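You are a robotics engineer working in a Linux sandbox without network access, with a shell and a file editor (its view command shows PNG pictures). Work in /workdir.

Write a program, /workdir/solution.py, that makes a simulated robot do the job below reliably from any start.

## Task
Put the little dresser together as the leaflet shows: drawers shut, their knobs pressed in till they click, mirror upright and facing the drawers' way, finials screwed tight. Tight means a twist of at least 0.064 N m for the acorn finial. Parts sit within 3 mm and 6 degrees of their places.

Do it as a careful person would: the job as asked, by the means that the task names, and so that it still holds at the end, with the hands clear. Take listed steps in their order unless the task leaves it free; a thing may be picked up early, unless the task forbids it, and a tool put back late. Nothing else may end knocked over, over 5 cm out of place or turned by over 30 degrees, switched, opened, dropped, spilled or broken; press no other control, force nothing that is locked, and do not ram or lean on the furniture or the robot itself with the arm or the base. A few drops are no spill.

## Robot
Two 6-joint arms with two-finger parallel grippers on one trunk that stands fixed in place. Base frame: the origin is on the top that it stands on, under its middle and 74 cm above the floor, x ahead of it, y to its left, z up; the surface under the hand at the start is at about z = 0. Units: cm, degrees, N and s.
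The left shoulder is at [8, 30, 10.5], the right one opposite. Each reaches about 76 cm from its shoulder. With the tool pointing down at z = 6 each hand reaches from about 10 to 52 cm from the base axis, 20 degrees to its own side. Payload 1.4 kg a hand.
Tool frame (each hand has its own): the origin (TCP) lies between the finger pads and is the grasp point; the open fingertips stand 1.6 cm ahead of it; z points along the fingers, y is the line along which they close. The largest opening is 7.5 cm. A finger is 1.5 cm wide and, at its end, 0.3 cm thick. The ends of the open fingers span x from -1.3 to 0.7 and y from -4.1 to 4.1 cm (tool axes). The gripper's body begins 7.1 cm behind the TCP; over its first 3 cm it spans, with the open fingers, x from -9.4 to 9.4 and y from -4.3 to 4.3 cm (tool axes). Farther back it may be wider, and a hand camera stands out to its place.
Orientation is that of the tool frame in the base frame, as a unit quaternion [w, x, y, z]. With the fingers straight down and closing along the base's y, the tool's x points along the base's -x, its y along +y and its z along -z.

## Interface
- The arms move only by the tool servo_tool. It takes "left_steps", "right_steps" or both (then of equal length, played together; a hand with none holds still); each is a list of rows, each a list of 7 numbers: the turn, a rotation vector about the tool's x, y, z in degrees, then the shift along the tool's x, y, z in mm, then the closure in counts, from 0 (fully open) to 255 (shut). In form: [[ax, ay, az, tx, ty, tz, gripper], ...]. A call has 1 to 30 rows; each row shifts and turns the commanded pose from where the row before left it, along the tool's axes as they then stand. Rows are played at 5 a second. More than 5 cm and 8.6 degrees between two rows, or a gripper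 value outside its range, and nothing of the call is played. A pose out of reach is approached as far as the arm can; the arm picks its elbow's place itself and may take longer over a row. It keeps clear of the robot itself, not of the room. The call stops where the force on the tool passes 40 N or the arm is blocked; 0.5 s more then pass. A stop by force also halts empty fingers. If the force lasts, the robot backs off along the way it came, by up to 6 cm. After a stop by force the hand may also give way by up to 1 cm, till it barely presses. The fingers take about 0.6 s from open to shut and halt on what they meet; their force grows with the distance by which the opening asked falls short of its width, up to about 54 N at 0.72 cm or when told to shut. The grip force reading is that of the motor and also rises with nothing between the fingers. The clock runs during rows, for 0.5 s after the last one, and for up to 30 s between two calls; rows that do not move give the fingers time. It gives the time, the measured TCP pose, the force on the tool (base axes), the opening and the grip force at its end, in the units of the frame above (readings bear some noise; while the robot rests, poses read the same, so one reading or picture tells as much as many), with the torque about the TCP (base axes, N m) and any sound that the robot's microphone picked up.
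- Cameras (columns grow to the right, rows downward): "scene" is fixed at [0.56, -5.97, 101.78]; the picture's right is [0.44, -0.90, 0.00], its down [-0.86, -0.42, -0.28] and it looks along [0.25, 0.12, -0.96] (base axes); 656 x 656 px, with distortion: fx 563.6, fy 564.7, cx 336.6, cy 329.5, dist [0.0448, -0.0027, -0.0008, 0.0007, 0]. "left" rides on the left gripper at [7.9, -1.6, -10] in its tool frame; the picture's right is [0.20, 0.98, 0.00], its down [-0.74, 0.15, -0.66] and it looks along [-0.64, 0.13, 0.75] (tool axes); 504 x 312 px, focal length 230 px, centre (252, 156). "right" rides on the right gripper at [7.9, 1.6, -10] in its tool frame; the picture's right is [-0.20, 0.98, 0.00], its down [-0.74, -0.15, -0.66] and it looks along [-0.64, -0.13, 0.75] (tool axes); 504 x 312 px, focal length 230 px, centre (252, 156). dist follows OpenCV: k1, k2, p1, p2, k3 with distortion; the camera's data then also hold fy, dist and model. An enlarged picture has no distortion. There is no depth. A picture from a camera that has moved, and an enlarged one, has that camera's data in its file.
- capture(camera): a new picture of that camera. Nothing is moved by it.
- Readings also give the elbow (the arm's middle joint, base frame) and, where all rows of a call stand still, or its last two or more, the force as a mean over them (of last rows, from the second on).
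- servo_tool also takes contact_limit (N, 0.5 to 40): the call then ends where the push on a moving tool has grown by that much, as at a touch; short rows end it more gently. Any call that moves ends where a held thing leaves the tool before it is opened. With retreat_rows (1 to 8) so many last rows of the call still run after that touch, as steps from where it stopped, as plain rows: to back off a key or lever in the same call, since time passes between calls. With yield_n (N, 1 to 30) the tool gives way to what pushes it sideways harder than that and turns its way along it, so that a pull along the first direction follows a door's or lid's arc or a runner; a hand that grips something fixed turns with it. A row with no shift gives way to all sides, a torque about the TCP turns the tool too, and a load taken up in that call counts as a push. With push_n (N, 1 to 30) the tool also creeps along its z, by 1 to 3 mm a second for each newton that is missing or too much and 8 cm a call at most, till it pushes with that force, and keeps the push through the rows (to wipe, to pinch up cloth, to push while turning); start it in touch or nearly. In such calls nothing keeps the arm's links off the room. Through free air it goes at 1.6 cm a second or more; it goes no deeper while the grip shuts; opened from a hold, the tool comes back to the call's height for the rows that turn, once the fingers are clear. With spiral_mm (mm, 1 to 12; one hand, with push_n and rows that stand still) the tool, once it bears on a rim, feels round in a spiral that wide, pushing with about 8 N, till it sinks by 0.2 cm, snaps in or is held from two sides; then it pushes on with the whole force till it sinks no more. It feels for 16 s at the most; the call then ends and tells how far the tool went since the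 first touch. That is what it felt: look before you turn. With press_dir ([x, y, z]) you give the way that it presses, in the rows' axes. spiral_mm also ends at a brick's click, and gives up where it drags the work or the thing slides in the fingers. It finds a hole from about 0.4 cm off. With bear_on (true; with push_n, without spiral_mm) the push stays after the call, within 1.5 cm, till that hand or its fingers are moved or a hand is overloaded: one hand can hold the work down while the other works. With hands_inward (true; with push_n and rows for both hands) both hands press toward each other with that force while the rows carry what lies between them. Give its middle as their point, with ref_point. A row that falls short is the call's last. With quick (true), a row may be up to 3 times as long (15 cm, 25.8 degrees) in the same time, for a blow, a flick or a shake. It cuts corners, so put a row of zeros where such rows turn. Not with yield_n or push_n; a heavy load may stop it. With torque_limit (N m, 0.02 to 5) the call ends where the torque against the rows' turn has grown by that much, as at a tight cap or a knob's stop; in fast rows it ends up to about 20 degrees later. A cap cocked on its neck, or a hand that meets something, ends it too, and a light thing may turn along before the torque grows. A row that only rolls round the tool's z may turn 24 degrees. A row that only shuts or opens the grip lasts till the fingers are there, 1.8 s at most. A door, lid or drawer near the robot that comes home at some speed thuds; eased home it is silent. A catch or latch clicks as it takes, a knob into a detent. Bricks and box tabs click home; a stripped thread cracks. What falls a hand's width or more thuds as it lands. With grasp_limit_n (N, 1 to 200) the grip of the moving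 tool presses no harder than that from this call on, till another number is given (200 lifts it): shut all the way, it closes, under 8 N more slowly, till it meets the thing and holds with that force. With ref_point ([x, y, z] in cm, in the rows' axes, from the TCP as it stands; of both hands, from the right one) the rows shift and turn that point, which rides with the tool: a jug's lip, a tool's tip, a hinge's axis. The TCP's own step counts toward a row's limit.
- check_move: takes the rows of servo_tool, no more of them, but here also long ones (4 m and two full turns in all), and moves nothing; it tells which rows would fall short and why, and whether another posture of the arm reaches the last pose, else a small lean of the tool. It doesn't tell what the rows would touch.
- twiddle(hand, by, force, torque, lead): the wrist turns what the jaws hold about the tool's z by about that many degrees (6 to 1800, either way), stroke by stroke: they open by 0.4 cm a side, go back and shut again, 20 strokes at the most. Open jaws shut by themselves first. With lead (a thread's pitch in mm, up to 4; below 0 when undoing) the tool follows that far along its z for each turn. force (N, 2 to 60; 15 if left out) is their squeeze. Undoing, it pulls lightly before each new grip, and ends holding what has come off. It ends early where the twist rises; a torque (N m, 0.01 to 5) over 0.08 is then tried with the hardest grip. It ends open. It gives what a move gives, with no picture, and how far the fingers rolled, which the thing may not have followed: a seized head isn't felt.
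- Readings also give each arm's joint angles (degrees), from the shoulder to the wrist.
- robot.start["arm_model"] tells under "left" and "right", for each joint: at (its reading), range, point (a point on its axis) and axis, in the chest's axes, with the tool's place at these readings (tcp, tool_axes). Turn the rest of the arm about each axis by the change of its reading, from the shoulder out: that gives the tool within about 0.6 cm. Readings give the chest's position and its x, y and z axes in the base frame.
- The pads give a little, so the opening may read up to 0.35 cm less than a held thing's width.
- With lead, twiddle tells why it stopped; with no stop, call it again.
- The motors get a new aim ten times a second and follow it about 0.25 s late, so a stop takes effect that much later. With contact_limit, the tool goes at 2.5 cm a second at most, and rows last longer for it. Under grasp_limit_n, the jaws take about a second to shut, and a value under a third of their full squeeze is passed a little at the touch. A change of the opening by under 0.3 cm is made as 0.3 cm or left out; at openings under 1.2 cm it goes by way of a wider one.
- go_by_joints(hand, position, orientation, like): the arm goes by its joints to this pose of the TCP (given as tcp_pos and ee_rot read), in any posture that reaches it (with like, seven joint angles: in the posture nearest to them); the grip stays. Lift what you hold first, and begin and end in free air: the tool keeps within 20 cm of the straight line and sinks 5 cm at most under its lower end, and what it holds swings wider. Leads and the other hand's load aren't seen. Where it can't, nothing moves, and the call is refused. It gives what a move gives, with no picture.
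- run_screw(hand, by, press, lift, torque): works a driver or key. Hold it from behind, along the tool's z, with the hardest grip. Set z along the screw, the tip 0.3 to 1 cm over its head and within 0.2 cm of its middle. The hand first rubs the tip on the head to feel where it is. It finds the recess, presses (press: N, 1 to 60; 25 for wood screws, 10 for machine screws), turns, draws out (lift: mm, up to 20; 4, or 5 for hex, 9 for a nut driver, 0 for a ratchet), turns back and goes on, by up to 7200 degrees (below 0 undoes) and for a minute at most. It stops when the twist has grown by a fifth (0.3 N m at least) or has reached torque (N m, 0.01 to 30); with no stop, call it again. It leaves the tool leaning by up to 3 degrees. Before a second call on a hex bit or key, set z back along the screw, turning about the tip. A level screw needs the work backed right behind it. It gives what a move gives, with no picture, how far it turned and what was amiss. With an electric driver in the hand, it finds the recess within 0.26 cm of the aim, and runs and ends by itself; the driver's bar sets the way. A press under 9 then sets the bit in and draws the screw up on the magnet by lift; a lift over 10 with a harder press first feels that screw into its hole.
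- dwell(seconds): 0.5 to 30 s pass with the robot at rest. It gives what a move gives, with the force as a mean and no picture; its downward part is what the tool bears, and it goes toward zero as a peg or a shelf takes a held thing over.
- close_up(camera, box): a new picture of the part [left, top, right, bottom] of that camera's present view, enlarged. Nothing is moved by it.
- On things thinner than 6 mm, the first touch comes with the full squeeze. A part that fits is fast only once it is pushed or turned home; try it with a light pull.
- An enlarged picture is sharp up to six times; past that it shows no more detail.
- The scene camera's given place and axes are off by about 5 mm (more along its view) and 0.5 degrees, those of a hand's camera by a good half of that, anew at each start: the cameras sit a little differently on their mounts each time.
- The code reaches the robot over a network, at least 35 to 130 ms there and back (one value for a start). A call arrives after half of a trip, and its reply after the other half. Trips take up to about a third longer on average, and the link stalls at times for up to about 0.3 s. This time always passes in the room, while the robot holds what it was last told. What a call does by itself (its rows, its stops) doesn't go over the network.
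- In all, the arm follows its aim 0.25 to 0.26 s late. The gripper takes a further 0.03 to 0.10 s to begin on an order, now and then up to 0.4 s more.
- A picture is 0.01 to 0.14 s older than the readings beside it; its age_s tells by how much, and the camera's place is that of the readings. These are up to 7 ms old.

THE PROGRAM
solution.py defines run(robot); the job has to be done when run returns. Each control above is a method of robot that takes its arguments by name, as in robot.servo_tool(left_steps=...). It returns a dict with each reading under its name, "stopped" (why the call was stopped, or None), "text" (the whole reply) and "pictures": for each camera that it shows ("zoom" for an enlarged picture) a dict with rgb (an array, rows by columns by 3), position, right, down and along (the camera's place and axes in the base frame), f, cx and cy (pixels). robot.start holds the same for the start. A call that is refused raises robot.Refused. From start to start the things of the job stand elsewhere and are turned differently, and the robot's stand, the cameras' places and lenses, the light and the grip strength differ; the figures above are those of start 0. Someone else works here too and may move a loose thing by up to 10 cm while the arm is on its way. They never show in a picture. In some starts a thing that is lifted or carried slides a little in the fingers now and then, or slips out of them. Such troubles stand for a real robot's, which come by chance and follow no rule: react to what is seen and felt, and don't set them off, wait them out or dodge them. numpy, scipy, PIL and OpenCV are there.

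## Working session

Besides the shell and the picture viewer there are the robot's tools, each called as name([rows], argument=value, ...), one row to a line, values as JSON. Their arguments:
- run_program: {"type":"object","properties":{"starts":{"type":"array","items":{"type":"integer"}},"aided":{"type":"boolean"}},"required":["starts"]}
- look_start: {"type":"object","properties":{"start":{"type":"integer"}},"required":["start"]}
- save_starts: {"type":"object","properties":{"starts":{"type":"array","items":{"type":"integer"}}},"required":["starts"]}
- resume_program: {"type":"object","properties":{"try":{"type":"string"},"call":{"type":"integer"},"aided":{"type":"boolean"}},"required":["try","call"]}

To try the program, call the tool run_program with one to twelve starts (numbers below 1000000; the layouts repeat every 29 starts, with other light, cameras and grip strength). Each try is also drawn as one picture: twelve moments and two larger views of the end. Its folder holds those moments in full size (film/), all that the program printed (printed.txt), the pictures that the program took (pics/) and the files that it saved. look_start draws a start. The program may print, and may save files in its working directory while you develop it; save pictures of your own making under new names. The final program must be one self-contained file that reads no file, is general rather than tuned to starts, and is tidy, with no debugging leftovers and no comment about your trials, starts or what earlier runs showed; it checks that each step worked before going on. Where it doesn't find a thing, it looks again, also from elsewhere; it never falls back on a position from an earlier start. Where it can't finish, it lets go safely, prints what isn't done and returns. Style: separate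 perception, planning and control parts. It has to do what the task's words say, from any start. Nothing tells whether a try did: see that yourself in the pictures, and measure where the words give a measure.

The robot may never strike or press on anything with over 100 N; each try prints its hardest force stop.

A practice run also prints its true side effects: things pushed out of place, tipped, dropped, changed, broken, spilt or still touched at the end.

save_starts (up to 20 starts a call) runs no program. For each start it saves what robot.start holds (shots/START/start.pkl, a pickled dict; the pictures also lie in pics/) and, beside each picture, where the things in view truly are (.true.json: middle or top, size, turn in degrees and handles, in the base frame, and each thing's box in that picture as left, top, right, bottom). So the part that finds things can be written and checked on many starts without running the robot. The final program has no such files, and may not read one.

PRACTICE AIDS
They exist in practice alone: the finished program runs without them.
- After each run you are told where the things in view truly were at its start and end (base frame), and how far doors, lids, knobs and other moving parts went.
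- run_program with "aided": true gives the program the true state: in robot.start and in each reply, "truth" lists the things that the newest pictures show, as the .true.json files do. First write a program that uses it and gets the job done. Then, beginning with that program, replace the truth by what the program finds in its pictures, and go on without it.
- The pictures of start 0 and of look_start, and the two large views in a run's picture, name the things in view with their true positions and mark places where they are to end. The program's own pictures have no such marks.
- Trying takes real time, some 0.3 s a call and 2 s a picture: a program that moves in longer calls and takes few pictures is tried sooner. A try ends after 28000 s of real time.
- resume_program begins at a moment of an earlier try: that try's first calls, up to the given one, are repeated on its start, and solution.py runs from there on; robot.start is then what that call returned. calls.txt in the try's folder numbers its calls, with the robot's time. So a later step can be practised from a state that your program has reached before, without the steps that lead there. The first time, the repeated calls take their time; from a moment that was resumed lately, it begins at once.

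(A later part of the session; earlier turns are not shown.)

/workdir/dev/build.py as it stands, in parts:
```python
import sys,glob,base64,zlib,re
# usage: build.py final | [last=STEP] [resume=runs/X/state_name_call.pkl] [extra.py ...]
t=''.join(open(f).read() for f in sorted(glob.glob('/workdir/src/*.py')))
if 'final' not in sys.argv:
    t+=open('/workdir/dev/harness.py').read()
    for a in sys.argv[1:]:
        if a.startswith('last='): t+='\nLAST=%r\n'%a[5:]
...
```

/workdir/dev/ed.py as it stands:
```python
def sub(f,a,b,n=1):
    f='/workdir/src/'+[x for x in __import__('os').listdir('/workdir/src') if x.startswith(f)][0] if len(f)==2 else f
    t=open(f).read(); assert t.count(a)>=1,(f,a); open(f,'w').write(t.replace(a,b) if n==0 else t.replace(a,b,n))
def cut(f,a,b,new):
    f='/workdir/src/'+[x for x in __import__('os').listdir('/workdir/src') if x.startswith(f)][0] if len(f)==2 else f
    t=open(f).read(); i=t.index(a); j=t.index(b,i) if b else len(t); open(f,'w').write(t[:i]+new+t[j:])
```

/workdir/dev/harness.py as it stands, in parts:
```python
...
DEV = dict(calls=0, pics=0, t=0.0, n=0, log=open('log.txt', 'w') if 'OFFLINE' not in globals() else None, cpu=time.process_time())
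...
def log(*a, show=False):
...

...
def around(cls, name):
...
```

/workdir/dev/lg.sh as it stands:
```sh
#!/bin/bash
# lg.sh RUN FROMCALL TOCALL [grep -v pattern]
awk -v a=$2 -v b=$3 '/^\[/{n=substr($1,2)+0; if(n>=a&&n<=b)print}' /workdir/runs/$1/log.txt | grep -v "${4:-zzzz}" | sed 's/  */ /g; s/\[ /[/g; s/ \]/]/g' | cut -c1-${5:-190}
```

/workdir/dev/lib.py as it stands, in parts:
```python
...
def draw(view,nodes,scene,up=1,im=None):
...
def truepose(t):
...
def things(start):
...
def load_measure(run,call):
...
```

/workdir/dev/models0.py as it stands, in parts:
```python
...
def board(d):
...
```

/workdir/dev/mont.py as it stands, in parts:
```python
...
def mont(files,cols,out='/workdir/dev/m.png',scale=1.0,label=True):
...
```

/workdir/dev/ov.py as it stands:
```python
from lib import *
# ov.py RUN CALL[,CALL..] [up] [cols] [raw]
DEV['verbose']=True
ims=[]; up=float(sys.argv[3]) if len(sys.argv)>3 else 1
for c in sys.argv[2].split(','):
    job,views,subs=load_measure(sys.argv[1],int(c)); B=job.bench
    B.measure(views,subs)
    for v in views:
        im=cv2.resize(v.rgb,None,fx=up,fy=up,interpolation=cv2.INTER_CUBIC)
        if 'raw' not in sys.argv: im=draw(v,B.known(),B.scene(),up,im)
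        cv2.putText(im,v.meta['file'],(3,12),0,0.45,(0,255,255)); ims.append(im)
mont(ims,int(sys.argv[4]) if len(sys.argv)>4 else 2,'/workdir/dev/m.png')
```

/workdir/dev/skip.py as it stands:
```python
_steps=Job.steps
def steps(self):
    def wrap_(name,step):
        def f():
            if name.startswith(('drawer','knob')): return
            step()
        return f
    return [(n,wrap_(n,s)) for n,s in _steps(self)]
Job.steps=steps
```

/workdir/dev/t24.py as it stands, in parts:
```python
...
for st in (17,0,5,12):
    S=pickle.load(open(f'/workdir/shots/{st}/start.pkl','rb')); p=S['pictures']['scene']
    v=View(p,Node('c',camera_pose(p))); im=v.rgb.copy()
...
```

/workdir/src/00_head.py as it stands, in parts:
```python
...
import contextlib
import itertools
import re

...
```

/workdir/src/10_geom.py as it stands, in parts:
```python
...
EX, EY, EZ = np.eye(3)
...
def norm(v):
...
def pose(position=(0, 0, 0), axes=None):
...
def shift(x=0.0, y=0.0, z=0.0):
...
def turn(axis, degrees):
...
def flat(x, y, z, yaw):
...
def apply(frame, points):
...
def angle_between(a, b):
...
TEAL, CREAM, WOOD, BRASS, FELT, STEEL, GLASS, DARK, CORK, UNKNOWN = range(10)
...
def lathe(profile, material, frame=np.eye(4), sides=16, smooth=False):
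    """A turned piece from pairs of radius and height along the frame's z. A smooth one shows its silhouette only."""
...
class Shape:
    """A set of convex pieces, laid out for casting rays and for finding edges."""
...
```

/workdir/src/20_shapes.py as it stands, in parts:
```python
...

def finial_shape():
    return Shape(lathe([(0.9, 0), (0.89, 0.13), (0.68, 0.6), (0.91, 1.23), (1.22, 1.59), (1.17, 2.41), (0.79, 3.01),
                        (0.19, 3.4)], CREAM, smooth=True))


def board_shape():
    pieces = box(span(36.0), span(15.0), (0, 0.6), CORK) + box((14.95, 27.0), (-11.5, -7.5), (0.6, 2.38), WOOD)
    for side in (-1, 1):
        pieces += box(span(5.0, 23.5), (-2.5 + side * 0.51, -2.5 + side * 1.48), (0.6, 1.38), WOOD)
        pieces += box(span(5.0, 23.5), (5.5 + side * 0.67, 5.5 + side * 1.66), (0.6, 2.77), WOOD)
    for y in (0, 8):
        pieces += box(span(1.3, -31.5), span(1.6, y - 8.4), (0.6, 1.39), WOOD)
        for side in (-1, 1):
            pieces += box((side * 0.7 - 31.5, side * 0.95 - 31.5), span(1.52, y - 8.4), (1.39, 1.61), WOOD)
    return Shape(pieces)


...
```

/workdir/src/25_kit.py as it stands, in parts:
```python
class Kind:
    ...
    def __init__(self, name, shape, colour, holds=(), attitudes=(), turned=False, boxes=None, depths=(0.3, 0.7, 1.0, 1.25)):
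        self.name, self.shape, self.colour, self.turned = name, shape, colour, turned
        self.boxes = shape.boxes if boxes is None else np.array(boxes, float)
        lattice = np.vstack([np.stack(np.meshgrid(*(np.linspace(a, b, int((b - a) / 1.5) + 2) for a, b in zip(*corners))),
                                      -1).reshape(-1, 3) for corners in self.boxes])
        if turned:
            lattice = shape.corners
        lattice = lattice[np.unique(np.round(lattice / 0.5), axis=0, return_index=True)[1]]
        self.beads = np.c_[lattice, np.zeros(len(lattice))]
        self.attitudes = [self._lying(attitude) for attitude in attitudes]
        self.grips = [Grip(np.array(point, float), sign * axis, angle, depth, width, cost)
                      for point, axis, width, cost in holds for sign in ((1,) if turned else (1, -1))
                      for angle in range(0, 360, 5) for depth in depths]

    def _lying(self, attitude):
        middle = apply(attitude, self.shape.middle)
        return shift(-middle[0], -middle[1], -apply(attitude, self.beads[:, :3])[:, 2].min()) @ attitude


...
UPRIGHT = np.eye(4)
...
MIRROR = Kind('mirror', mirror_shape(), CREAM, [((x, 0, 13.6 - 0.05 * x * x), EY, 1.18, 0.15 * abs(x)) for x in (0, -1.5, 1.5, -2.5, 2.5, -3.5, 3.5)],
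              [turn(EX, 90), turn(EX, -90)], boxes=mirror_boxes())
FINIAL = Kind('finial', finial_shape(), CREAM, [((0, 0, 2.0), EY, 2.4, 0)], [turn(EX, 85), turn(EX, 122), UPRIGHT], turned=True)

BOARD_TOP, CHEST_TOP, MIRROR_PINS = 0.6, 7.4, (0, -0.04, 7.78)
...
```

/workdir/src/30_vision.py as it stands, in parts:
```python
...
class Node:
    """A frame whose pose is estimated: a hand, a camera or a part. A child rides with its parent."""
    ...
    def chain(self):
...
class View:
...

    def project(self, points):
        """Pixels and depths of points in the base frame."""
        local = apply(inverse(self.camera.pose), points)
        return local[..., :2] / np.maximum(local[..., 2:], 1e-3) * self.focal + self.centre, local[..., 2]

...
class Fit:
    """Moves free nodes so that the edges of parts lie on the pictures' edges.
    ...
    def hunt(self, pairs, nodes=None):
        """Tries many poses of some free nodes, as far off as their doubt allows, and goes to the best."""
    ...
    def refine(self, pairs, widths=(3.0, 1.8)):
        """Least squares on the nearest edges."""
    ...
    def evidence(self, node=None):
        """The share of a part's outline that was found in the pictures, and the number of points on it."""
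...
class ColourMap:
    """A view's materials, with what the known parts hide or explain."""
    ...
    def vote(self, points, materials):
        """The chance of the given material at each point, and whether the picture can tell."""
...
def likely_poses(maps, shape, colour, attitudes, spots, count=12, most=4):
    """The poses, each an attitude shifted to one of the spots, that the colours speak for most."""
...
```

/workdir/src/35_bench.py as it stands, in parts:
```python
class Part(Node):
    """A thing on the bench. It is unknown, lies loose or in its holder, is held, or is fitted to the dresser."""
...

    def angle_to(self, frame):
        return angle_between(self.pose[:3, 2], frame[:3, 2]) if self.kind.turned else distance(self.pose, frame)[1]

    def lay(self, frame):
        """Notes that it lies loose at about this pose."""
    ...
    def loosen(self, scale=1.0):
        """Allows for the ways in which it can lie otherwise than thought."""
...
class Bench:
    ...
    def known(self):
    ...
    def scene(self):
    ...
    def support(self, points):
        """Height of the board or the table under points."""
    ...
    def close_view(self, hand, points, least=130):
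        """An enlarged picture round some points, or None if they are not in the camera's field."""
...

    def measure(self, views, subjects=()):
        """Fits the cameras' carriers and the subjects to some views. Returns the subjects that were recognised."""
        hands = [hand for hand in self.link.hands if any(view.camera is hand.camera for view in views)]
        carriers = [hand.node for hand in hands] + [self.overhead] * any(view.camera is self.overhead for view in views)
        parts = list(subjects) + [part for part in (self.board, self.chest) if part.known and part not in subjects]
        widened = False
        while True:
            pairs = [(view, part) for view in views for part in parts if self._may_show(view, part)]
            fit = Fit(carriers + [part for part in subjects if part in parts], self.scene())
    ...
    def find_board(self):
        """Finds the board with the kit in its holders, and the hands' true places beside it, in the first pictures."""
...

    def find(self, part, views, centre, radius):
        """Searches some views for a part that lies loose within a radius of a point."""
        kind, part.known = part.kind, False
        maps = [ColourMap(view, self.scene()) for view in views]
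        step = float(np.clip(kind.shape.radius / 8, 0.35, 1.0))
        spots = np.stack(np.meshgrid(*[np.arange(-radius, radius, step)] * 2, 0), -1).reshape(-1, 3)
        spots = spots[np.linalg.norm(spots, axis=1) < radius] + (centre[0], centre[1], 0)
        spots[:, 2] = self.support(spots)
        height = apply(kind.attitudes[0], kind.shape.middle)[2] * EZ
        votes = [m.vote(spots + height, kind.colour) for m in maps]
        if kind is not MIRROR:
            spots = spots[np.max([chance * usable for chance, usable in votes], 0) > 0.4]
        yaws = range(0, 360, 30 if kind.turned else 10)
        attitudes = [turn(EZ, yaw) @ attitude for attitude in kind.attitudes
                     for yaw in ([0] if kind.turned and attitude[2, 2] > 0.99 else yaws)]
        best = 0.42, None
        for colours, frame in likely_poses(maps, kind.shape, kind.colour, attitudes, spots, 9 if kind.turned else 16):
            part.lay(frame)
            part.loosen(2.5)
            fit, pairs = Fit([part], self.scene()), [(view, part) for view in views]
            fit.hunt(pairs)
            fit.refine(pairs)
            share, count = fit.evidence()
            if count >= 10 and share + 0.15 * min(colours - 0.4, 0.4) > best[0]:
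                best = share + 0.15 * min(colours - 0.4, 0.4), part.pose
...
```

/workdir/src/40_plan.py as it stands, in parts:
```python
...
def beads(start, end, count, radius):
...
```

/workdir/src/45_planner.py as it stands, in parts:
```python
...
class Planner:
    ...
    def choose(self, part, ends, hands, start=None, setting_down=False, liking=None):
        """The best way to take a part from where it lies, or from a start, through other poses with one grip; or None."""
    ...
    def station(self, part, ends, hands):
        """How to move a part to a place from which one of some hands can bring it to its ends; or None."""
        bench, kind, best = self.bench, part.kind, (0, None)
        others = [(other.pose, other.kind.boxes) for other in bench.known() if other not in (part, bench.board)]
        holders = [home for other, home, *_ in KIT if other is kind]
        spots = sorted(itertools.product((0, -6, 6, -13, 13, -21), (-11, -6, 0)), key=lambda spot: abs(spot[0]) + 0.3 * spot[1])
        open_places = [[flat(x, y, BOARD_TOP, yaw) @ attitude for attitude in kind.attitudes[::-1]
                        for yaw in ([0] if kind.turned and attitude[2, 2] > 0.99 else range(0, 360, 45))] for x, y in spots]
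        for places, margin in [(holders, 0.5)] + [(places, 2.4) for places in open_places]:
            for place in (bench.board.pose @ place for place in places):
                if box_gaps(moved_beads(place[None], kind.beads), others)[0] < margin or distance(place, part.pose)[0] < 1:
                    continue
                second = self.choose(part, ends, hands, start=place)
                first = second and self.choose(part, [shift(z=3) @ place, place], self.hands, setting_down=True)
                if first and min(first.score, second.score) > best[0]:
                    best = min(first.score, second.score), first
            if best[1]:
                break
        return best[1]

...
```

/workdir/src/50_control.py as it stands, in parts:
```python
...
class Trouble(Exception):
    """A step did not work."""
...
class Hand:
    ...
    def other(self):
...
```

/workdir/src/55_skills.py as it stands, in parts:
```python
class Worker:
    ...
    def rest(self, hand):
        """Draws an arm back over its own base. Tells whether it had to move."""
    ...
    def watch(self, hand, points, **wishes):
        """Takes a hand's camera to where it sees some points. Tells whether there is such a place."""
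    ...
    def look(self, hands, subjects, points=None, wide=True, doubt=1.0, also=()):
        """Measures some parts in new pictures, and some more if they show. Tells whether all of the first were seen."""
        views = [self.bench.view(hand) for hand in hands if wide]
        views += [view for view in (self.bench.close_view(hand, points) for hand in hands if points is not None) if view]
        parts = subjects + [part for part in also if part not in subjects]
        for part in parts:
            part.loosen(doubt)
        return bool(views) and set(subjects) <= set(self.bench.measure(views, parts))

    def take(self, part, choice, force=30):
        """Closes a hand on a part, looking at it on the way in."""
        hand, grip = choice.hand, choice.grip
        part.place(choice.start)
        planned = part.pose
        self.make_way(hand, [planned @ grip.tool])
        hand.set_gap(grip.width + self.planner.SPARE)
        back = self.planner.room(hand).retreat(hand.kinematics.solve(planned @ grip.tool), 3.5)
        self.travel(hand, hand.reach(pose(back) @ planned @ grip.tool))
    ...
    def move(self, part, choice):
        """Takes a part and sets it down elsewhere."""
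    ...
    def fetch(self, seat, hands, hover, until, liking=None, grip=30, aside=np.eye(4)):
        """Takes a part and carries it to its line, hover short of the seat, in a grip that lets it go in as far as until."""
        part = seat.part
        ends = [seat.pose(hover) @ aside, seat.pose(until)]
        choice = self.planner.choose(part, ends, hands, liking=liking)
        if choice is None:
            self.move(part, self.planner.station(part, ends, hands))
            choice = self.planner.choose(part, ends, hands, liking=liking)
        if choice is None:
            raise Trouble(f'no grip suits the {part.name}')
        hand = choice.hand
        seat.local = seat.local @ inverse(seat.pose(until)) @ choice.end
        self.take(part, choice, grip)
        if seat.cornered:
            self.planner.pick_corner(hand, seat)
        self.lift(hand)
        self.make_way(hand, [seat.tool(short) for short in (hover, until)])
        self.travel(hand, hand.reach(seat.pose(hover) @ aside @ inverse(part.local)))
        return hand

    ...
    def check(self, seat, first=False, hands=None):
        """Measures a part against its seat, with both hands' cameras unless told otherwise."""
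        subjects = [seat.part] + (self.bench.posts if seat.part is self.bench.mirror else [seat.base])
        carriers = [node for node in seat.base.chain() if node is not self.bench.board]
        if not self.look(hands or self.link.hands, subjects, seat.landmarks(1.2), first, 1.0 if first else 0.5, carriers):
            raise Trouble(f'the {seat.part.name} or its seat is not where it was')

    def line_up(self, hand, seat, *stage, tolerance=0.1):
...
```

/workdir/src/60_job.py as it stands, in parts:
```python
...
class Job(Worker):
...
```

View /workdir/dev/m.png

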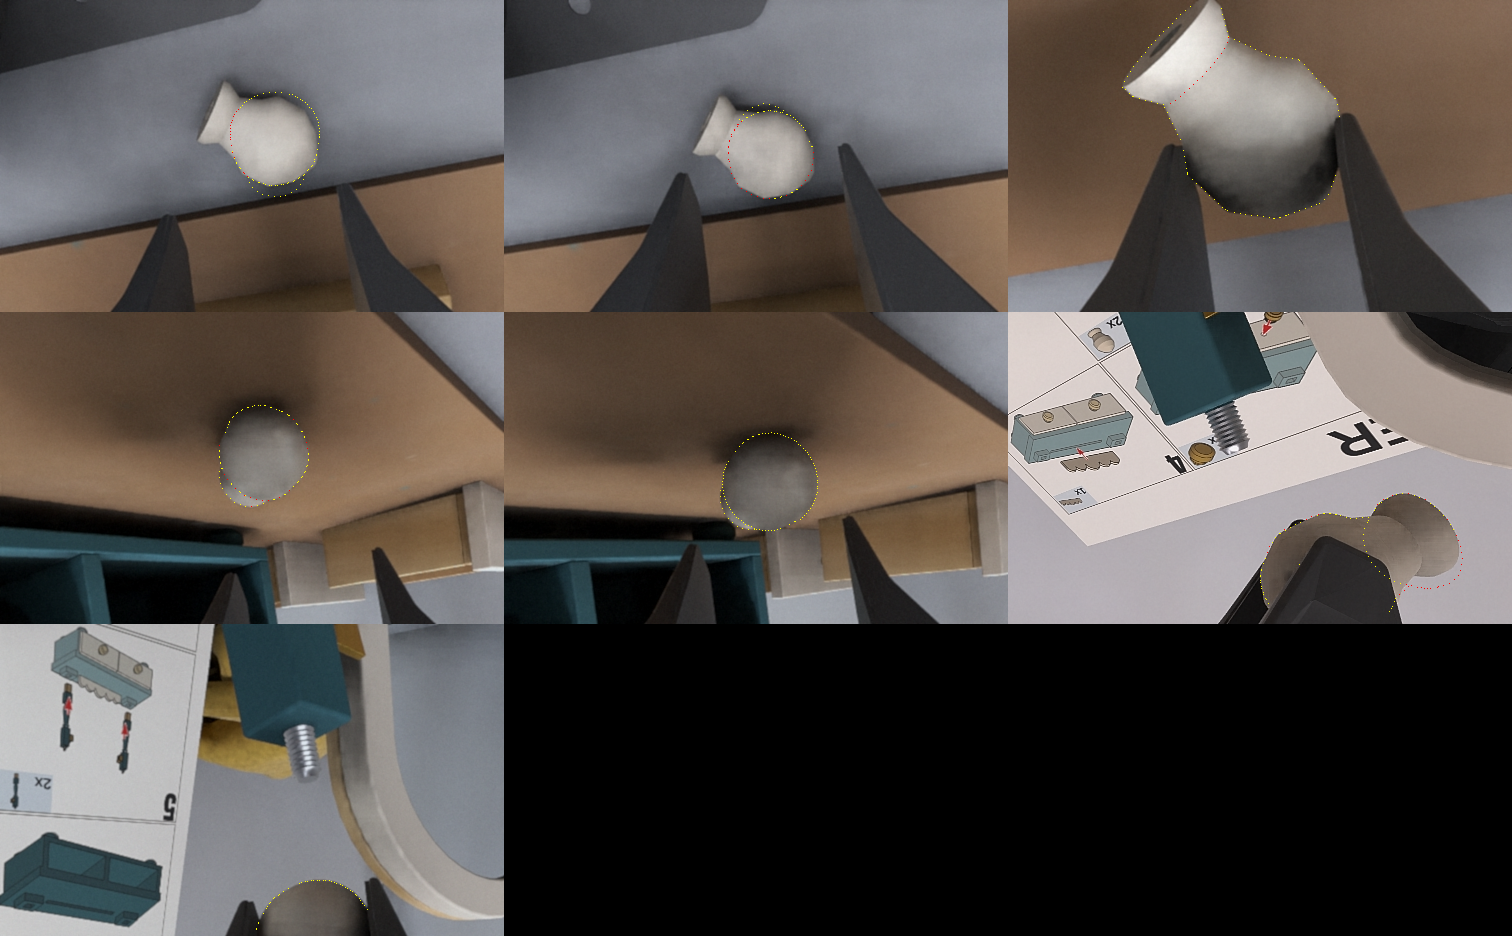

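```bash
cd /workdir/dev; cat > e_.py <<'E'
from ed import *
cut('20','def finial_shape():','def board_shape','''def finial_shape():
    profile = [(0.91, 0), (0.9, 0.19), (0.68, 0.59), (0.92, 1.22), (1.2, 1.6), (1.2, 2.37), (0.81, 3.0), (0.2, 3.4)]
    return Shape(lathe(profile, CREAM, sides=24, smooth=True) + lathe([(0.34, -4e-3), (0.34, 0)], DARK, sides=12))


''')
sub('25',"[turn(EX, 85), turn(EX, 122), UPRIGHT], turned=True)","[turn(EX, 90), turn(EX, 122), UPRIGHT], turned=True)")
sub('25','''        self.attitudes = [self._lying(attitude) for attitude in attitudes]
''','''        self.attitudes = [self._lying(attitude) for attitude in attitudes]
        self.head = np.array(holds[0][0], float) if turned else shape.middle
''')
sub('25','''    def _lying(self, attitude):
''','''    def headings(self, step):
        """Its attitudes, turned about the vertical in steps of some degrees."""
        return [turn(EZ, yaw) @ attitude for attitude in self.attitudes
                for yaw in ([0] if self.turned and abs(attitude[2, 2]) > 0.99 else range(0, 360, step))]

    def _lying(self, attitude):
''')
sub('25','''-apply(attitude, self.beads[:, :3])[:, 2].min()) @ attitude''','''-apply(attitude, np.vstack([self.beads[:, :3], self.shape.corners]))[:, 2].min()) @ attitude''')
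sub('35','''        yaws = range(0, 360, 30 if kind.turned else 10)
        attitudes = [turn(EZ, yaw) @ attitude for attitude in kind.attitudes
                     for yaw in ([0] if kind.turned and attitude[2, 2] > 0.99 else yaws)]
        best = 0.42, None
''','''        attitudes, best = kind.headings(30 if kind.turned else 10), (0.42, None)
''')
sub('45','''        open_places = [[flat(x, y, BOARD_TOP, yaw) @ attitude for attitude in kind.attitudes[::-1]
                        for yaw in ([0] if kind.turned and attitude[2, 2] > 0.99 else range(0, 360, 45))] for x, y in spots]
''','''        open_places = [[shift(x, y, BOARD_TOP) @ attitude for attitude in kind.headings(45)] for x, y in spots]
''')
open('../src/35_bench.py','a').write('''
    def orient(self, part, views):
        """Tries a loose turned part in every attitude about its head, and keeps the one that explains the most edges.

        Returns the share of its outline that was found."""
        eye, head = views[-1].camera.pose[:3, 3], apply(part.pose, part.kind.head)
        pairs, ground, results = [(view, part) for view in views], self.support(head), []

        def tried(frame, doubt):
            part.lay(frame)
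            part.loosen(doubt)
            fit = Fit([part], self.scene())
            fit.refine(pairs, (5.0, 2.0))
            share, count = fit.evidence()
            return (share - 0.35) * count, share, part.pose

        for attitude in part.kind.headings(24):
            frame = shift(z=ground) @ attitude
            local = apply(frame, part.kind.head)
            spot = eye + (head - eye) * (local[2] - eye[2]) / min(head[2] - eye[2], -1)
            results.append(tried(shift(*(spot - local)[:2]) @ frame, 1.5))
        _, share, frame = max(results, key=lambda result: result[0])
        part.lay(frame)
        self.results = results
        return share
''')
E
python3 e_.py; cat > t26.py <<'E'
from lib import *
ims=[]
for c in (349,351,370):
    job,views,subs=load_measure('034_start17',c); B=job.bench; f=subs[0]; B.measure(views,subs); t=time.time()
    s=B.orient(f,views[-1:]); print(c,s,f.middle,f.pose[:3,2],time.time()-t)
    print([(round(r[0]),round(r[1],2),r[2][:3,2].round(1).tolist()) for r in sorted(B.results,key=lambda r:-r[0])[:6]])
    ims.append(draw(views[-1],[f],B.scene()))
im=np.array(Image.open('/workdir/shots/10/pics/000_right.png').convert('RGB')); ims.append(im)
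t=[t for t in json.load(open('/workdir/shots/10/pics/000_right.true.json'))['things'] if 'finial' in t['name']]; print(t)
b=np.array(t[0]['box']).astype(int); ims.append(cv2.resize(im[max(b[1]-15,0):b[3]+15,b[0]-25:b[2]+25],(504,312),interpolation=cv2.INTER_CUBIC))
mont(ims,3)
E
python3 t26.py
```

```text
349 0.8117690161875155 [ 12.65 -21.01   1.21] [ 0.65  0.76 -0.  ] 0.5441985130310059
[(43, 0.81, [0.7, 0.8, -0.0]), (27, 0.52, [0.0, -0.0, 1.0]), (20, 0.46, [0.8, 0.5, -0.4]), (11, 0.45, [-0.7, -0.7, 0.0]), (11, 0.42, [0.6, 0.6, -0.5]), (6, 0.41, [-1.0, -0.3, -0.0])]
351 0.838272062076076 [ 12.62 -20.97   1.22] [ 0.65  0.76 -0.  ] 0.5263693332672119
[(48, 0.84, [0.7, 0.8, -0.0]), (27, 0.5, [0.8, 0.5, -0.4]), (24, 0.5, [0.0, 0.0, 1.0]), (12, 0.46, [-0.7, -0.7, 0.1]), (9, 0.42, [-0.3, -0.8, -0.5]), (8, 0.42, [-1.0, -0.3, -0.0])]
370 0.48493325637707996 [20.49 -0.06  1.81] [-0.88 -0.48  0.02] 0.5745344161987305
[(19, 0.48, [-0.9, -0.5, 0.0]), (14, 0.45, [-0.9, -0.5, 0.0]), (3, 0.37, [-0.4, -0.9, 0.1]), (0, 0.35, [-0.1, -1.0, 0.0]), (0, 0.35, [-0.9, 0.1, -0.5]), (-5, 0.31, [0.0, -0.0, 1.0])]
[{'name': 'acorn finial', 'centre': [20.3, -30.8, 2.3], 'size': [2.4, 2.4, 3.4], 'yaw': 89.0, 'tilt': 0, 'foot_top_z': [0.6, 4.0]}, {'name': 'acorn finial', 'centre': [24.4, -39.0, 1.2], 'size': [2.4, 2.4, 3.4], 'yaw': -95.0, 'tilt': 90, 'foot_top_z': [-0.2, 2.6]}]Traceback (most recent call last):
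  File "/workdir/dev/t26.py", line 10, in <module>
    b=np.array(t[0]['box']).astype(int); ims.append(cv2.resize(im[max(b[1]-15,0):b[3]+15,b[0]-25:b[2]+25],(504,312),interpolation=cv2.INTER_CUBIC))
               ~~~~^^^^^^^
KeyError: 'box'
```

View /workdir/dev/m.png

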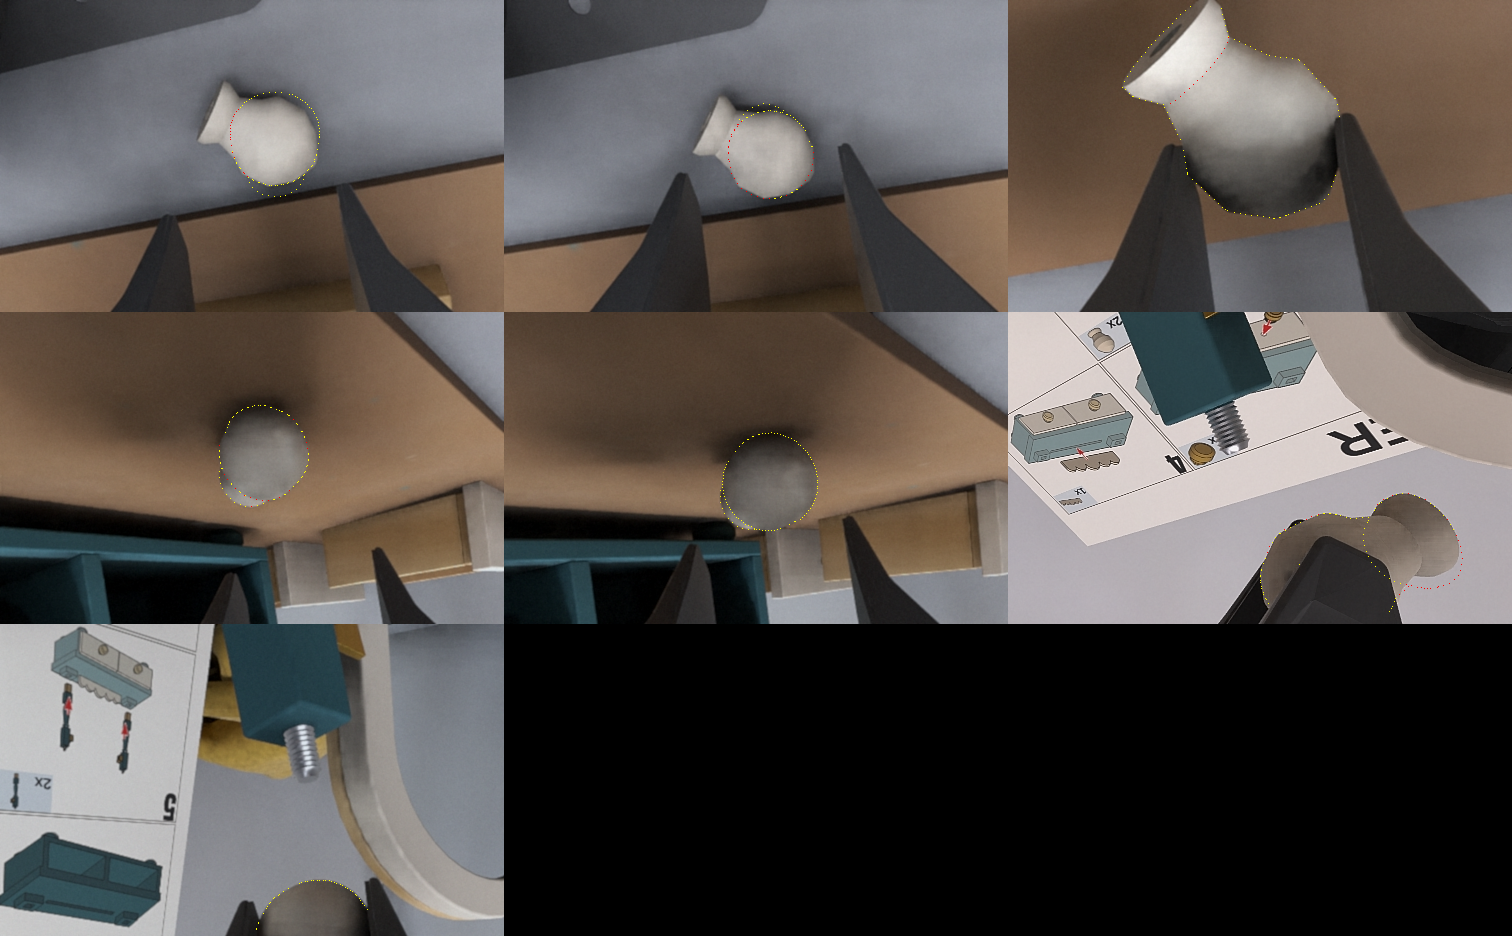

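```bash
cd /workdir/dev; cat > t27.py <<'E'
from lib import *
class R:
    class Refused(Exception): pass
    def __init__(s,st): s.start=pickle.load(open(f'/workdir/shots/{st}/start.pkl','rb'))
for st in [int(a) for a in sys.argv[1:]]:
    job=Job(R(st)); DEV['job']=job; B=job.bench; views=B.find_board(); B.find(B.chest,views,B.board.middle,14); out=[]; T=[t for t in things(st) if 'finial' in t['name']]
    for f in B.finials+[Part(FINIAL)]:
        if f not in B.parts: B.parts.append(f)
        t0=time.time(); ok=B.find(f,views,apply(B.board.pose,(25,-5,0)),24)
        if not ok: out.append('-'); break
        t=min(T,key=lambda t:norm(f.middle-t['centre'])); out.append('%.2f d%.1f a%.0f'%(B.last_score,norm(f.middle-t['centre']),angle_between(f.pose[:3,2],truepose(t)[:3,2])))
        if st==10 and t['tilt']==0:
            v=views[2]; p=v.project(np.array(t['centre']))[0].astype(int); print(p); cv2.imwrite('m.png',cv2.resize(v.rgb[max(p[1]-30,0):p[1]+30,p[0]-40:p[0]+40,::-1],None,fx=6,fy=6,interpolation=cv2.INTER_CUBIC))
    print(st,' | '.join(out),'%.1fs'%(time.time()-t0),flush=True)
E
(python3 t27.py 0 2 4 6 8 10 12 14 16 18 > /tmp/a.txt & python3 t27.py 1 3 5 7 9 11 13 15 17 19 > /tmp/b.txt; wait); cat /tmp/a.txt /tmp/b.txt
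```

```text
0 0.90 d1.0 a177 | 0.89 d1.1 a179 | - 1.5s
2 0.84 d0.5 a4 | 0.74 d0.6 a91 | 0.54 d1.3 a90 1.3s
4 0.86 d0.5 a92 | 0.55 d1.3 a90 | 0.43 d33.6 a90 1.7s
6 0.78 d0.6 a90 | 0.76 d0.8 a89 | 0.52 d1.3 a134 1.6s
8 0.74 d1.1 a31 | 0.49 d24.1 a123 | 0.52 d24.8 a54 1.6s
[ 103 -394]
1 0.79 d0.4 a177 | 0.68 d0.9 a45 | 0.49 d26.5 a152 1.8s
3 0.79 d0.7 a91 | 0.71 d0.6 a92 | 0.56 d32.1 a37 1.4s
5 0.81 d0.4 a144 | 0.83 d0.4 a28 | - 1.1s
7 0.87 d0.6 a1 | 0.82 d0.6 a5 | 0.56 d13.5 a88 1.5s
9 0.90 d0.7 a91 | 0.75 d0.5 a90 | 0.60 d0.6 a90 1.5s
11 - 1.5s
13 0.51 d28.1 a89 | 0.74 d0.3 a149 | 0.46 d29.3 a85 1.2s
15 0.80 d0.9 a8 | 0.70 d1.0 a91 | 0.43 d24.2 a39 1.2s
17 0.83 d0.5 a93 | - 0.9s
19 0.61 d1.4 a13 | 0.52 d1.4 a94 | - 0.9sTraceback (most recent call last):
  File "/workdir/dev/t27.py", line 13, in <module>
    v=views[2]; p=v.project(np.array(t['centre']))[0].astype(int); print(p); cv2.imwrite('m.png',cv2.resize(v.rgb[max(p[1]-30,0):p[1]+30,p[0]-40:p[0]+40,::-1],None,fx=6,fy=6,interpolation=cv2.INTER_CUBIC))
                                                                                                 ~~~~~~~~~~^^^^^^^^^^^^^^^^^^^^^^^^^^^^^^^^^^^^^^^^^^^^^^^^^^^^^^^^^^^^^^^^^^^^^^^^^^^^^^^^^^^^^^^^^^^^^^^^^
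cv2.error: OpenCV(4.12.0) /io/opencv/modules/imgproc/src/resize.cpp:4208: error: (-215:Assertion failed) !ssize.empty() in function 'resize'
```

View /workdir/dev/m.png

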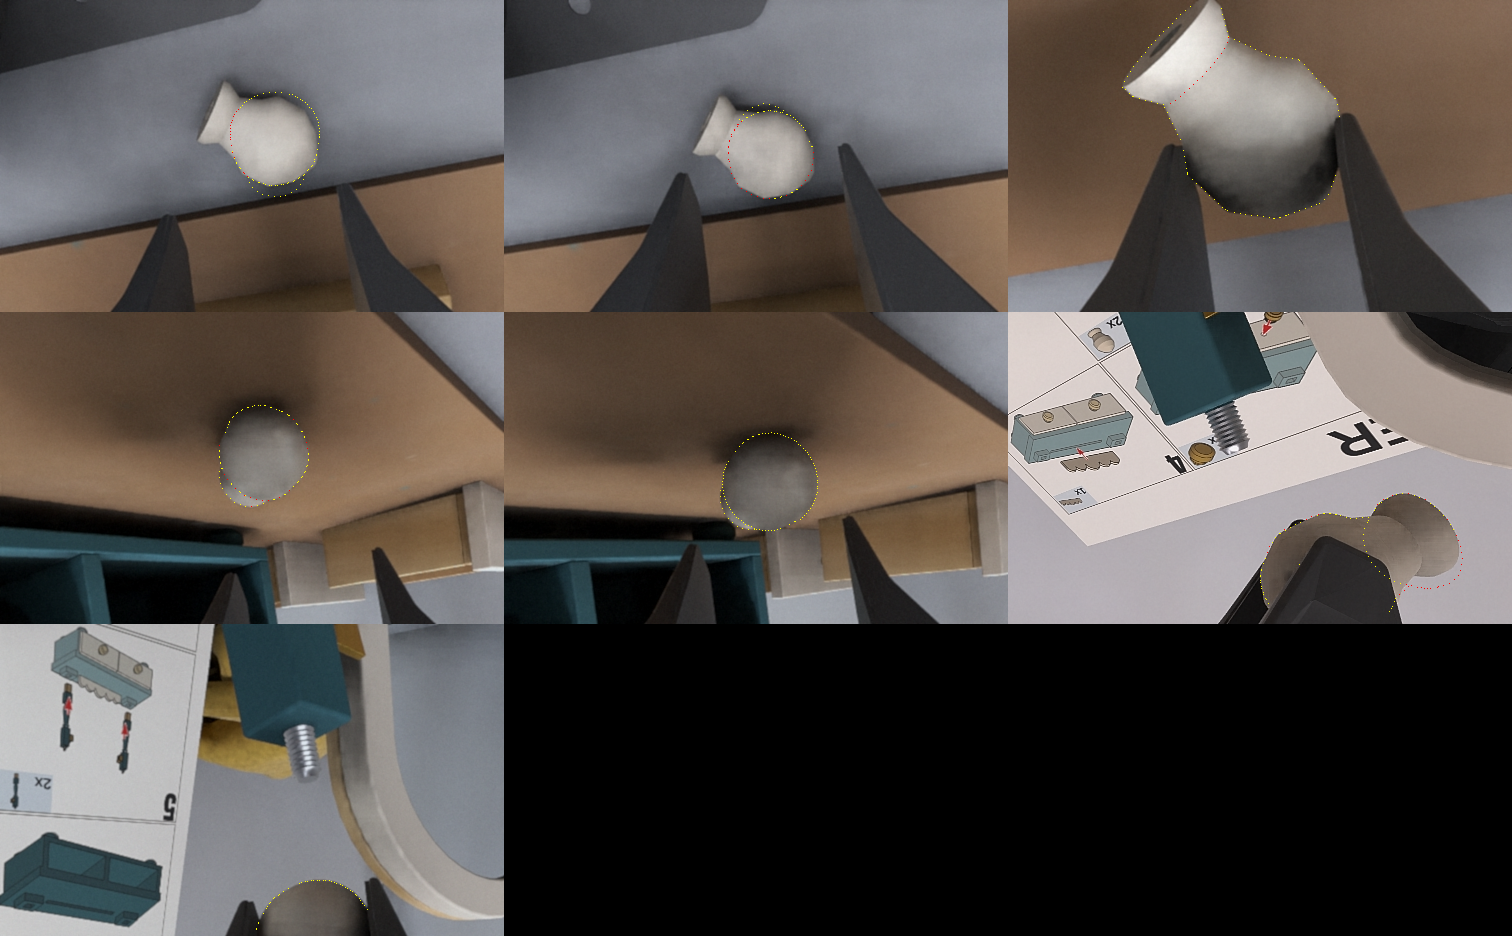

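```bash
cd /workdir/dev; rm -f m.png; cat > e_.py <<'E'
from ed import *
sub('35','''        self.results = results
''','')
cut('35','    def find(self','    def orient(','''    def find(self, part, views, centre, radius, shunned=()):
        """Searches some views for a part that lies loose within a radius of a point, but not at some shunned points."""
        kind, part.known, was = part.kind, False, (part.parent, part.local)
        maps = [ColourMap(view, self.scene()) for view in views]
        step = float(np.clip(kind.shape.radius / 8, 0.35, 1.0))
        spots = np.stack(np.meshgrid(*[np.arange(-radius, radius, step)] * 2, 0), -1).reshape(-1, 3)
        spots = spots[np.linalg.norm(spots, axis=1) < radius] + (centre[0], centre[1], 0)
        for point in [*shunned, *(other.middle for other in self.known() if other.kind is kind)]:
            spots = spots[np.linalg.norm((spots - point)[:, :2], axis=1) > 2.0]
        spots[:, 2] = self.support(spots)
        height = apply(kind.attitudes[0], kind.shape.middle)[2] * EZ
        votes = [m.vote(spots + height, kind.colour) for m in maps]
        if kind is not MIRROR:
            spots = spots[np.max([chance * usable for chance, usable in votes], 0) > 0.4]
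        attitudes, best = kind.headings(30 if kind.turned else 10), (0.58 if kind.turned else 0.42, None)
        for colours, frame in likely_poses(maps, kind.shape, kind.colour, attitudes, spots, 9 if kind.turned else 16):
            part.lay(frame)
            part.loosen(2.5)
            fit, pairs = Fit([part], self.scene()), [(view, part) for view in views]
            fit.hunt(pairs)
            fit.refine(pairs)
            share, count = fit.evidence()
            if count >= 10 and share + 0.15 * min(colours - 0.4, 0.4) > best[0]:
                best = share + 0.15 * min(colours - 0.4, 0.4), part.pose
        if best[1] is None:
            part.known, (part.parent, part.local) = False, was
        else:
            part.lay(best[1])
        self.last_score = best[0]
        return part.known

''')
sub('35','''    def angle_to(self, frame):''','''    def surroundings(self, room):
        """The corners of a box round it, with some room to spare."""
        corners = self.corners
        return np.array(list(itertools.product(*zip(corners.min(0) - room, corners.max(0) + room))))

    def angle_to(self, frame):''')
sub('55','''    def take(self, part, choice, force=30):''','''    def free_hands(self, point):
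        """The hands that hold nothing, the one nearer to a point first."""
        return sorted((hand for hand in self.link.hands if not hand.load), key=lambda hand: norm(hand.kinematics.points[0] - point))

    def inspect(self, part):
        """Looks at a loose part from close above, to be sure of it and of how it lies. Tells whether it is there."""
        bench, thought = self.bench, part.pose
        for hand, toward in itertools.product(self.free_hands(part.middle), (-EZ, EY - EZ)):
            if not self.watch(hand, part.surroundings(1.5), toward=2 * toward, blind=9.0):
                continue
            wide = bench.view(hand)
            part.loosen(3)
            if part in bench.measure([wide], [part]) or bench.find(part, [wide], part.middle, 5):
                if not part.kind.turned:
                    return True
                close = bench.close_view(hand, part.surroundings(0.8))
                if close and bench.orient(part, [close]) > 0.6:
                    bench.measure([wide, close], [part])
                    return True
            part.lay(thought)
        part.known = False
        return False

    def search(self, part):
        """Looks for a part all over the bench: with every camera from afar, then from above each stretch in turn."""
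        bench, shunned, part.known = self.bench, [], False
        stretches = apply(bench.board.pose, [(x, y, 0) for x in (0, 18, -18, 35, -35) for y in (-14, -1, 12)])
        for middle in [None] + sorted(stretches, key=lambda point: norm(point - part.middle)):
            if middle is None:
                for hand in self.link.hands:
                    self.rest(hand)
                views, middle, radius = bench.all_views(), bench.board.middle, 48
            else:
                hand, radius = self.free_hands(middle)[0], 18
                if not self.watch(hand, middle + 7 * np.array([EX, -EX, EY, -EY]), toward=-2 * EZ):
                    continue
                views = [bench.view(hand)]
            bench.measure(views)
            views = [view.frozen() for view in views]
            for _ in range(3):
                if not bench.find(part, views, middle, radius, shunned):
                    break
                shunned.append(part.middle)
                if self.inspect(part):
                    return
        raise Trouble(f'the {part.name} was not found')

    def take(self, part, choice, force=30):''')
sub('35','''    def measure(self, views''','''    def all_views(self):
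        """Pictures from both hands, and enlarged ones of both halves of the board from the scene camera."""
        halves = [apply(self.board.pose, list(itertools.product(xs, (-22, 18), (0, 10)))) for xs in ((-42, 2), (-2, 42))]
        return [self.view(hand) for hand in self.link.hands] + [self.close_view(None, points) for points in halves]

    def measure(self, views''')
sub('30','''    def project(self, points):''','''    def frozen(self):
        """The same view, but its camera stays where it is now."""
        view = copy.copy(self)
        view.camera = Node(self.camera.name, self.camera.pose)
        return view

    def project(self, points):''')
sub('00','import itertools\n','import copy\nimport itertools\n')
sub('55','''        ends = [seat.pose(hover) @ aside, seat.pose(until)]
        choice = self.planner.choose(part, ends, hands, liking=liking)
        if choice is None:
            self.move(part, self.planner.station(part, ends, hands))
            choice = self.planner.choose(part, ends, hands, liking=liking)
        if choice is None:
            raise Trouble(f'no grip suits the {part.name}')
''','''        ends = [seat.pose(hover) @ aside, seat.pose(until)]
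        for _ in range(3):
            if not part.known or part.parent is None and not self.inspect(part):
                self.search(part)
            choice = self.planner.choose(part, ends, hands, liking=liking)
            if choice:
                break
            self.move(part, self.planner.station(part, ends, hands))
        else:
            raise Trouble(f'no grip suits the {part.name}')
''')
sub('55','''        carriers = [node for node in seat.base.chain() if node is not self.bench.board]
''','''        carriers = [node for node in seat.base.chain() if node is not self.bench.board]
        if seat.base in self.bench.posts:
            carriers += self.bench.posts + [self.bench.mirror]
''')
sub('55','''        parts = subjects + [part for part in also if part not in subjects]''','''        parts = list(dict.fromkeys([*subjects, *also]))''')
E
python3 e_.py; cat >> harness.py <<'E'

@around(Bench, 'orient')
def _(old, self, part, views):
    b = part.pose; r = old(self, part, views); log(' orient', part.name, '%.2f' % r, part.middle, part.pose[:3, 2], 'was', b[:3, 2]); return r

@around(Bench, 'find')
def _(old, self, part, views, *a, **k):
    t = time.process_time(); r = old(self, part, views, *a, **k); log(' find', part.name, r, '%.2f' % self.last_score, part.middle, 'cpu %.1f' % (time.process_time() - t)); return r
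E
sed -i "s/^View.__getstate__ = .*/View.__getstate__ = lambda self: {k: v for k, v in self.__dict__.items() if k not in ('rgb', 'looks')}\nView.__copy__ = lambda self: (lambda v: (v.__dict__.update(self.__dict__), v)[1])(View.__new__(View))/" harness.py
sed -i 's/^    finial=min.*/    finial=B.finials[1]/' x1.py; cd ..; python3 dev/build.py last=fin resume=runs/033_start17/state_end dev/skip.py dev/x1.py
```

```text
runs/033_start17/state_end_343.pkl call 343
```

resume_program(try="033_start17", call=343, aided=true)

```text
start 17: the program ran to its end; ended at 573 s after 21 calls; force stops 0; side effects: none; picture: runs/035_start17/film.png
truly, at the start (base frame, cm): little teal chest middle [27.0, 1.1, 4.9], turned -18.0 degrees; little drawer middle [23.7, 19.3, 2.8], turned -91.0 degrees; little drawer middle [37.2, 19.1, 2.8], turned -91.0 degrees; scalloped rail middle [27.7, -24.8, 2.4], turned -91.0 degrees; mirror post middle [20.8, -19.2, 8.4], turned -91.0 degrees; arched mirror middle [35.7, -24.9, 7.8], turned -91.0 degrees; brass drawer knob middle [23.2, 30.3, 2.4], turned -91.0 degrees; brass drawer knob middle [31.2, 30.2, 2.4], turned -91.0 degrees; acorn finial middle [12.6, -21.1, 1.2], turned 139.0 degrees; acorn finial middle [29.4, -13.1, 1.8], turned -109.0 degrees; dresser leaflet middle [57.6, -18.3, 13.3], turned -90.0 degrees; yellow t-shirt middle [58.9, 15.6, 3.5], its own corners (two of the hem, then the upper outer ends) [[61.3, 9.6, 0.1], [56.6, 14.7, 0.1], [60.0, 26.2, 0.1], [62.8, 18.0, 0.1]], the middle of its top edge [61.0, 17.2, 7.7], 17% lying open; dresser project board middle [30.5, -1.3, 1.4], turned -91.0 degrees
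truly, at the end (base frame, cm): little teal chest middle [34.8, -1.6, 4.9], turned -92.0 degrees; little drawer middle [23.7, 19.2, 2.8], turned -91.0 degrees; little drawer middle [37.2, 19.1, 2.8], turned -91.0 degrees; scalloped rail middle [36.8, -1.7, 8.9], turned -92.0 degrees; mirror post middle [37.1, 6.6, 15.0], turned -93.0 degrees; mirror post middle [36.5, -10.0, 15.0], turned 88.0 degrees; arched mirror middle [36.7, -1.7, 18.6], turned -92.0 degrees; brass drawer knob middle [23.2, 30.3, 2.4], turned -91.0 degrees; brass drawer knob middle [31.2, 30.2, 2.4], turned -91.0 degrees; acorn finial middle [12.6, -21.1, 1.2], turned 139.0 degrees; acorn finial middle [29.2, -13.7, 1.8], turned -106.0 degrees; dresser project board middle [30.5, -1.3, 1.4], turned -91.0 degrees; yellow t-shirt middle [58.9, 15.6, 3.5], its own corners (two of the hem, then the upper outer ends) [[61.3, 9.6, 0.1], [56.6, 14.7, 0.1], [60.0, 26.2, 0.1], [62.8, 18.0, 0.1]], the middle of its top edge [61.0, 17.2, 7.7], 17% lying open; dresser leaflet middle [57.6, -18.3, 13.3], turned -90.0 degrees
[364 573s] FAILED fin Trouble('the finial cannot be brought into reach')
[364 573s] end pics 12 cpu 85 wall 135
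```

```bash
cd /workdir; dev/lg.sh 035_start17 343 390 'glide' 170 | tail -30; python3 dev/ov.py 035_start17 349 1 2 | tail -1
```

```text
[345 537s] travel right to [27.49 -29.87 19.7] q [0. -28. 22. -24. 0. 0.] left [-0.46 0.12 0.69 -0.54 0.06 -0.51] cpu 0.1
[345 537s] [(True, array([12.73, -21.1 , -0.])), (False, array([0., 0., 0.]))]
[349 537s] measure 4 hands 0.21/0.3 0.12/0.4 cpu 0.2
[349 537s] find finial False 0.58 [0. 0. 1.7] cpu 6.6
[350 550s] travel right to [16.57 -1.07 5.99] q [64. 30. -5. -12. 6. -23.] left [0.71 -0.22 0.57 -0.29 0.52 -0.39] cpu 0.1
[351 550s] measure 1 hands 0.00/0.0 0.26/0.6 cpu 0.1
[351 550s] find finial False 0.58 [0. 0. 1.7] cpu 0.3
[352 554s] travel left to [17.68 16.78 9.51] q [-20. 3. 30. -11. -20. 40.] left [-0.04 -0.66 0.07 -0.79 -0.41 0.2] cpu 0.0
[353 554s] measure 1 hands 0.34/0.9 0.00/0.0 cpu 0.1
[353 554s] find finial False 0.58 [0. 0. 1.7] cpu 0.2
[353 554s] near limit right [52.1 8. 21.2 -3.3 -2.6 2.2]
[354 558s] travel right to [16.69 -18.04 5.85] q [54. 16. 25. -11. -4. 6.] left [0.26 -0.02 -0.24 -0.2 0.36 -0.05] cpu 0.1
[355 558s] measure 1 hands 0.00/0.0 0.25/0.5 cpu 0.0
[355 558s] find finial False 0.58 [0. 0. 1.7] cpu 0.1
[356 563s] travel right to [20.72 -7.11 6.37] q [80. 17. 19. -21. -26. 58.] left [0.06 0.28 -0.41 0.26 -1.02 -0.27] cpu 0.1
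[357 563s] measure 1 hands 0.00/0.0 0.21/0.6 cpu 0.1
[357 563s] find finial False 0.58 [0. 0. 1.7] cpu 0.1
[358 566s] travel left to [31.33 17.37 9.76] q [-4. 14. 16. -17. -27. 61.] left [-0.07 0.21 0.52 0.44 0.06 -0.09] cpu 0.0
[359 566s] measure 1 hands 0.15/0.4 0.00/0.0 cpu 0.1
[359 566s] find finial False 0.58 [0. 0. 1.7] cpu 0.2
[360 570s] travel right to [28.17 -18.43 9.58] q [55. 0. 31. -23. -29. 73.] left [0.09 -0.44 0.31 0.37 -0.67 0.08] cpu 0.1
[361 570s] measure 1 hands 0.00/0.0 0.11/0.2 cpu 0.1
[361 570s] find finial True 0.81 [29.08 -13.42 1.99] cpu 0.2
[362 573s] travel right to [27.83 -13.47 11.7] q [63. 4. 22. -19. -29. 76.] left [-0.05 -0.22 -0.18 -0.31 -0.45 0.26] cpu 0.0
[363 573s] measure 1 finial ev 0.66/54 mv 0.05/1.6 hands 0.00/0.0 0.09/0.3 cpu 0.1
[364 573s] orient finial 0.80 [29.2 -13.39 1.82] [-0.96 0.27 0.04] was [-0.78 0.36 -0.5]
[364 573s] measure 2 finial ev 0.82/123 mv 0.04/0.7 hands 0.00/0.0 0.05/0.1 cpu 0.1
[364 573s] FAILED fin Trouble('the finial cannot be brought into reach')
[364 573s] Traceback (most recent call last):
[364 573s] end pics 12 cpu 85 wall 135
[0 0s]   measure 4  hands 0.21/0.3 0.12/0.4 cpu 0.3
```

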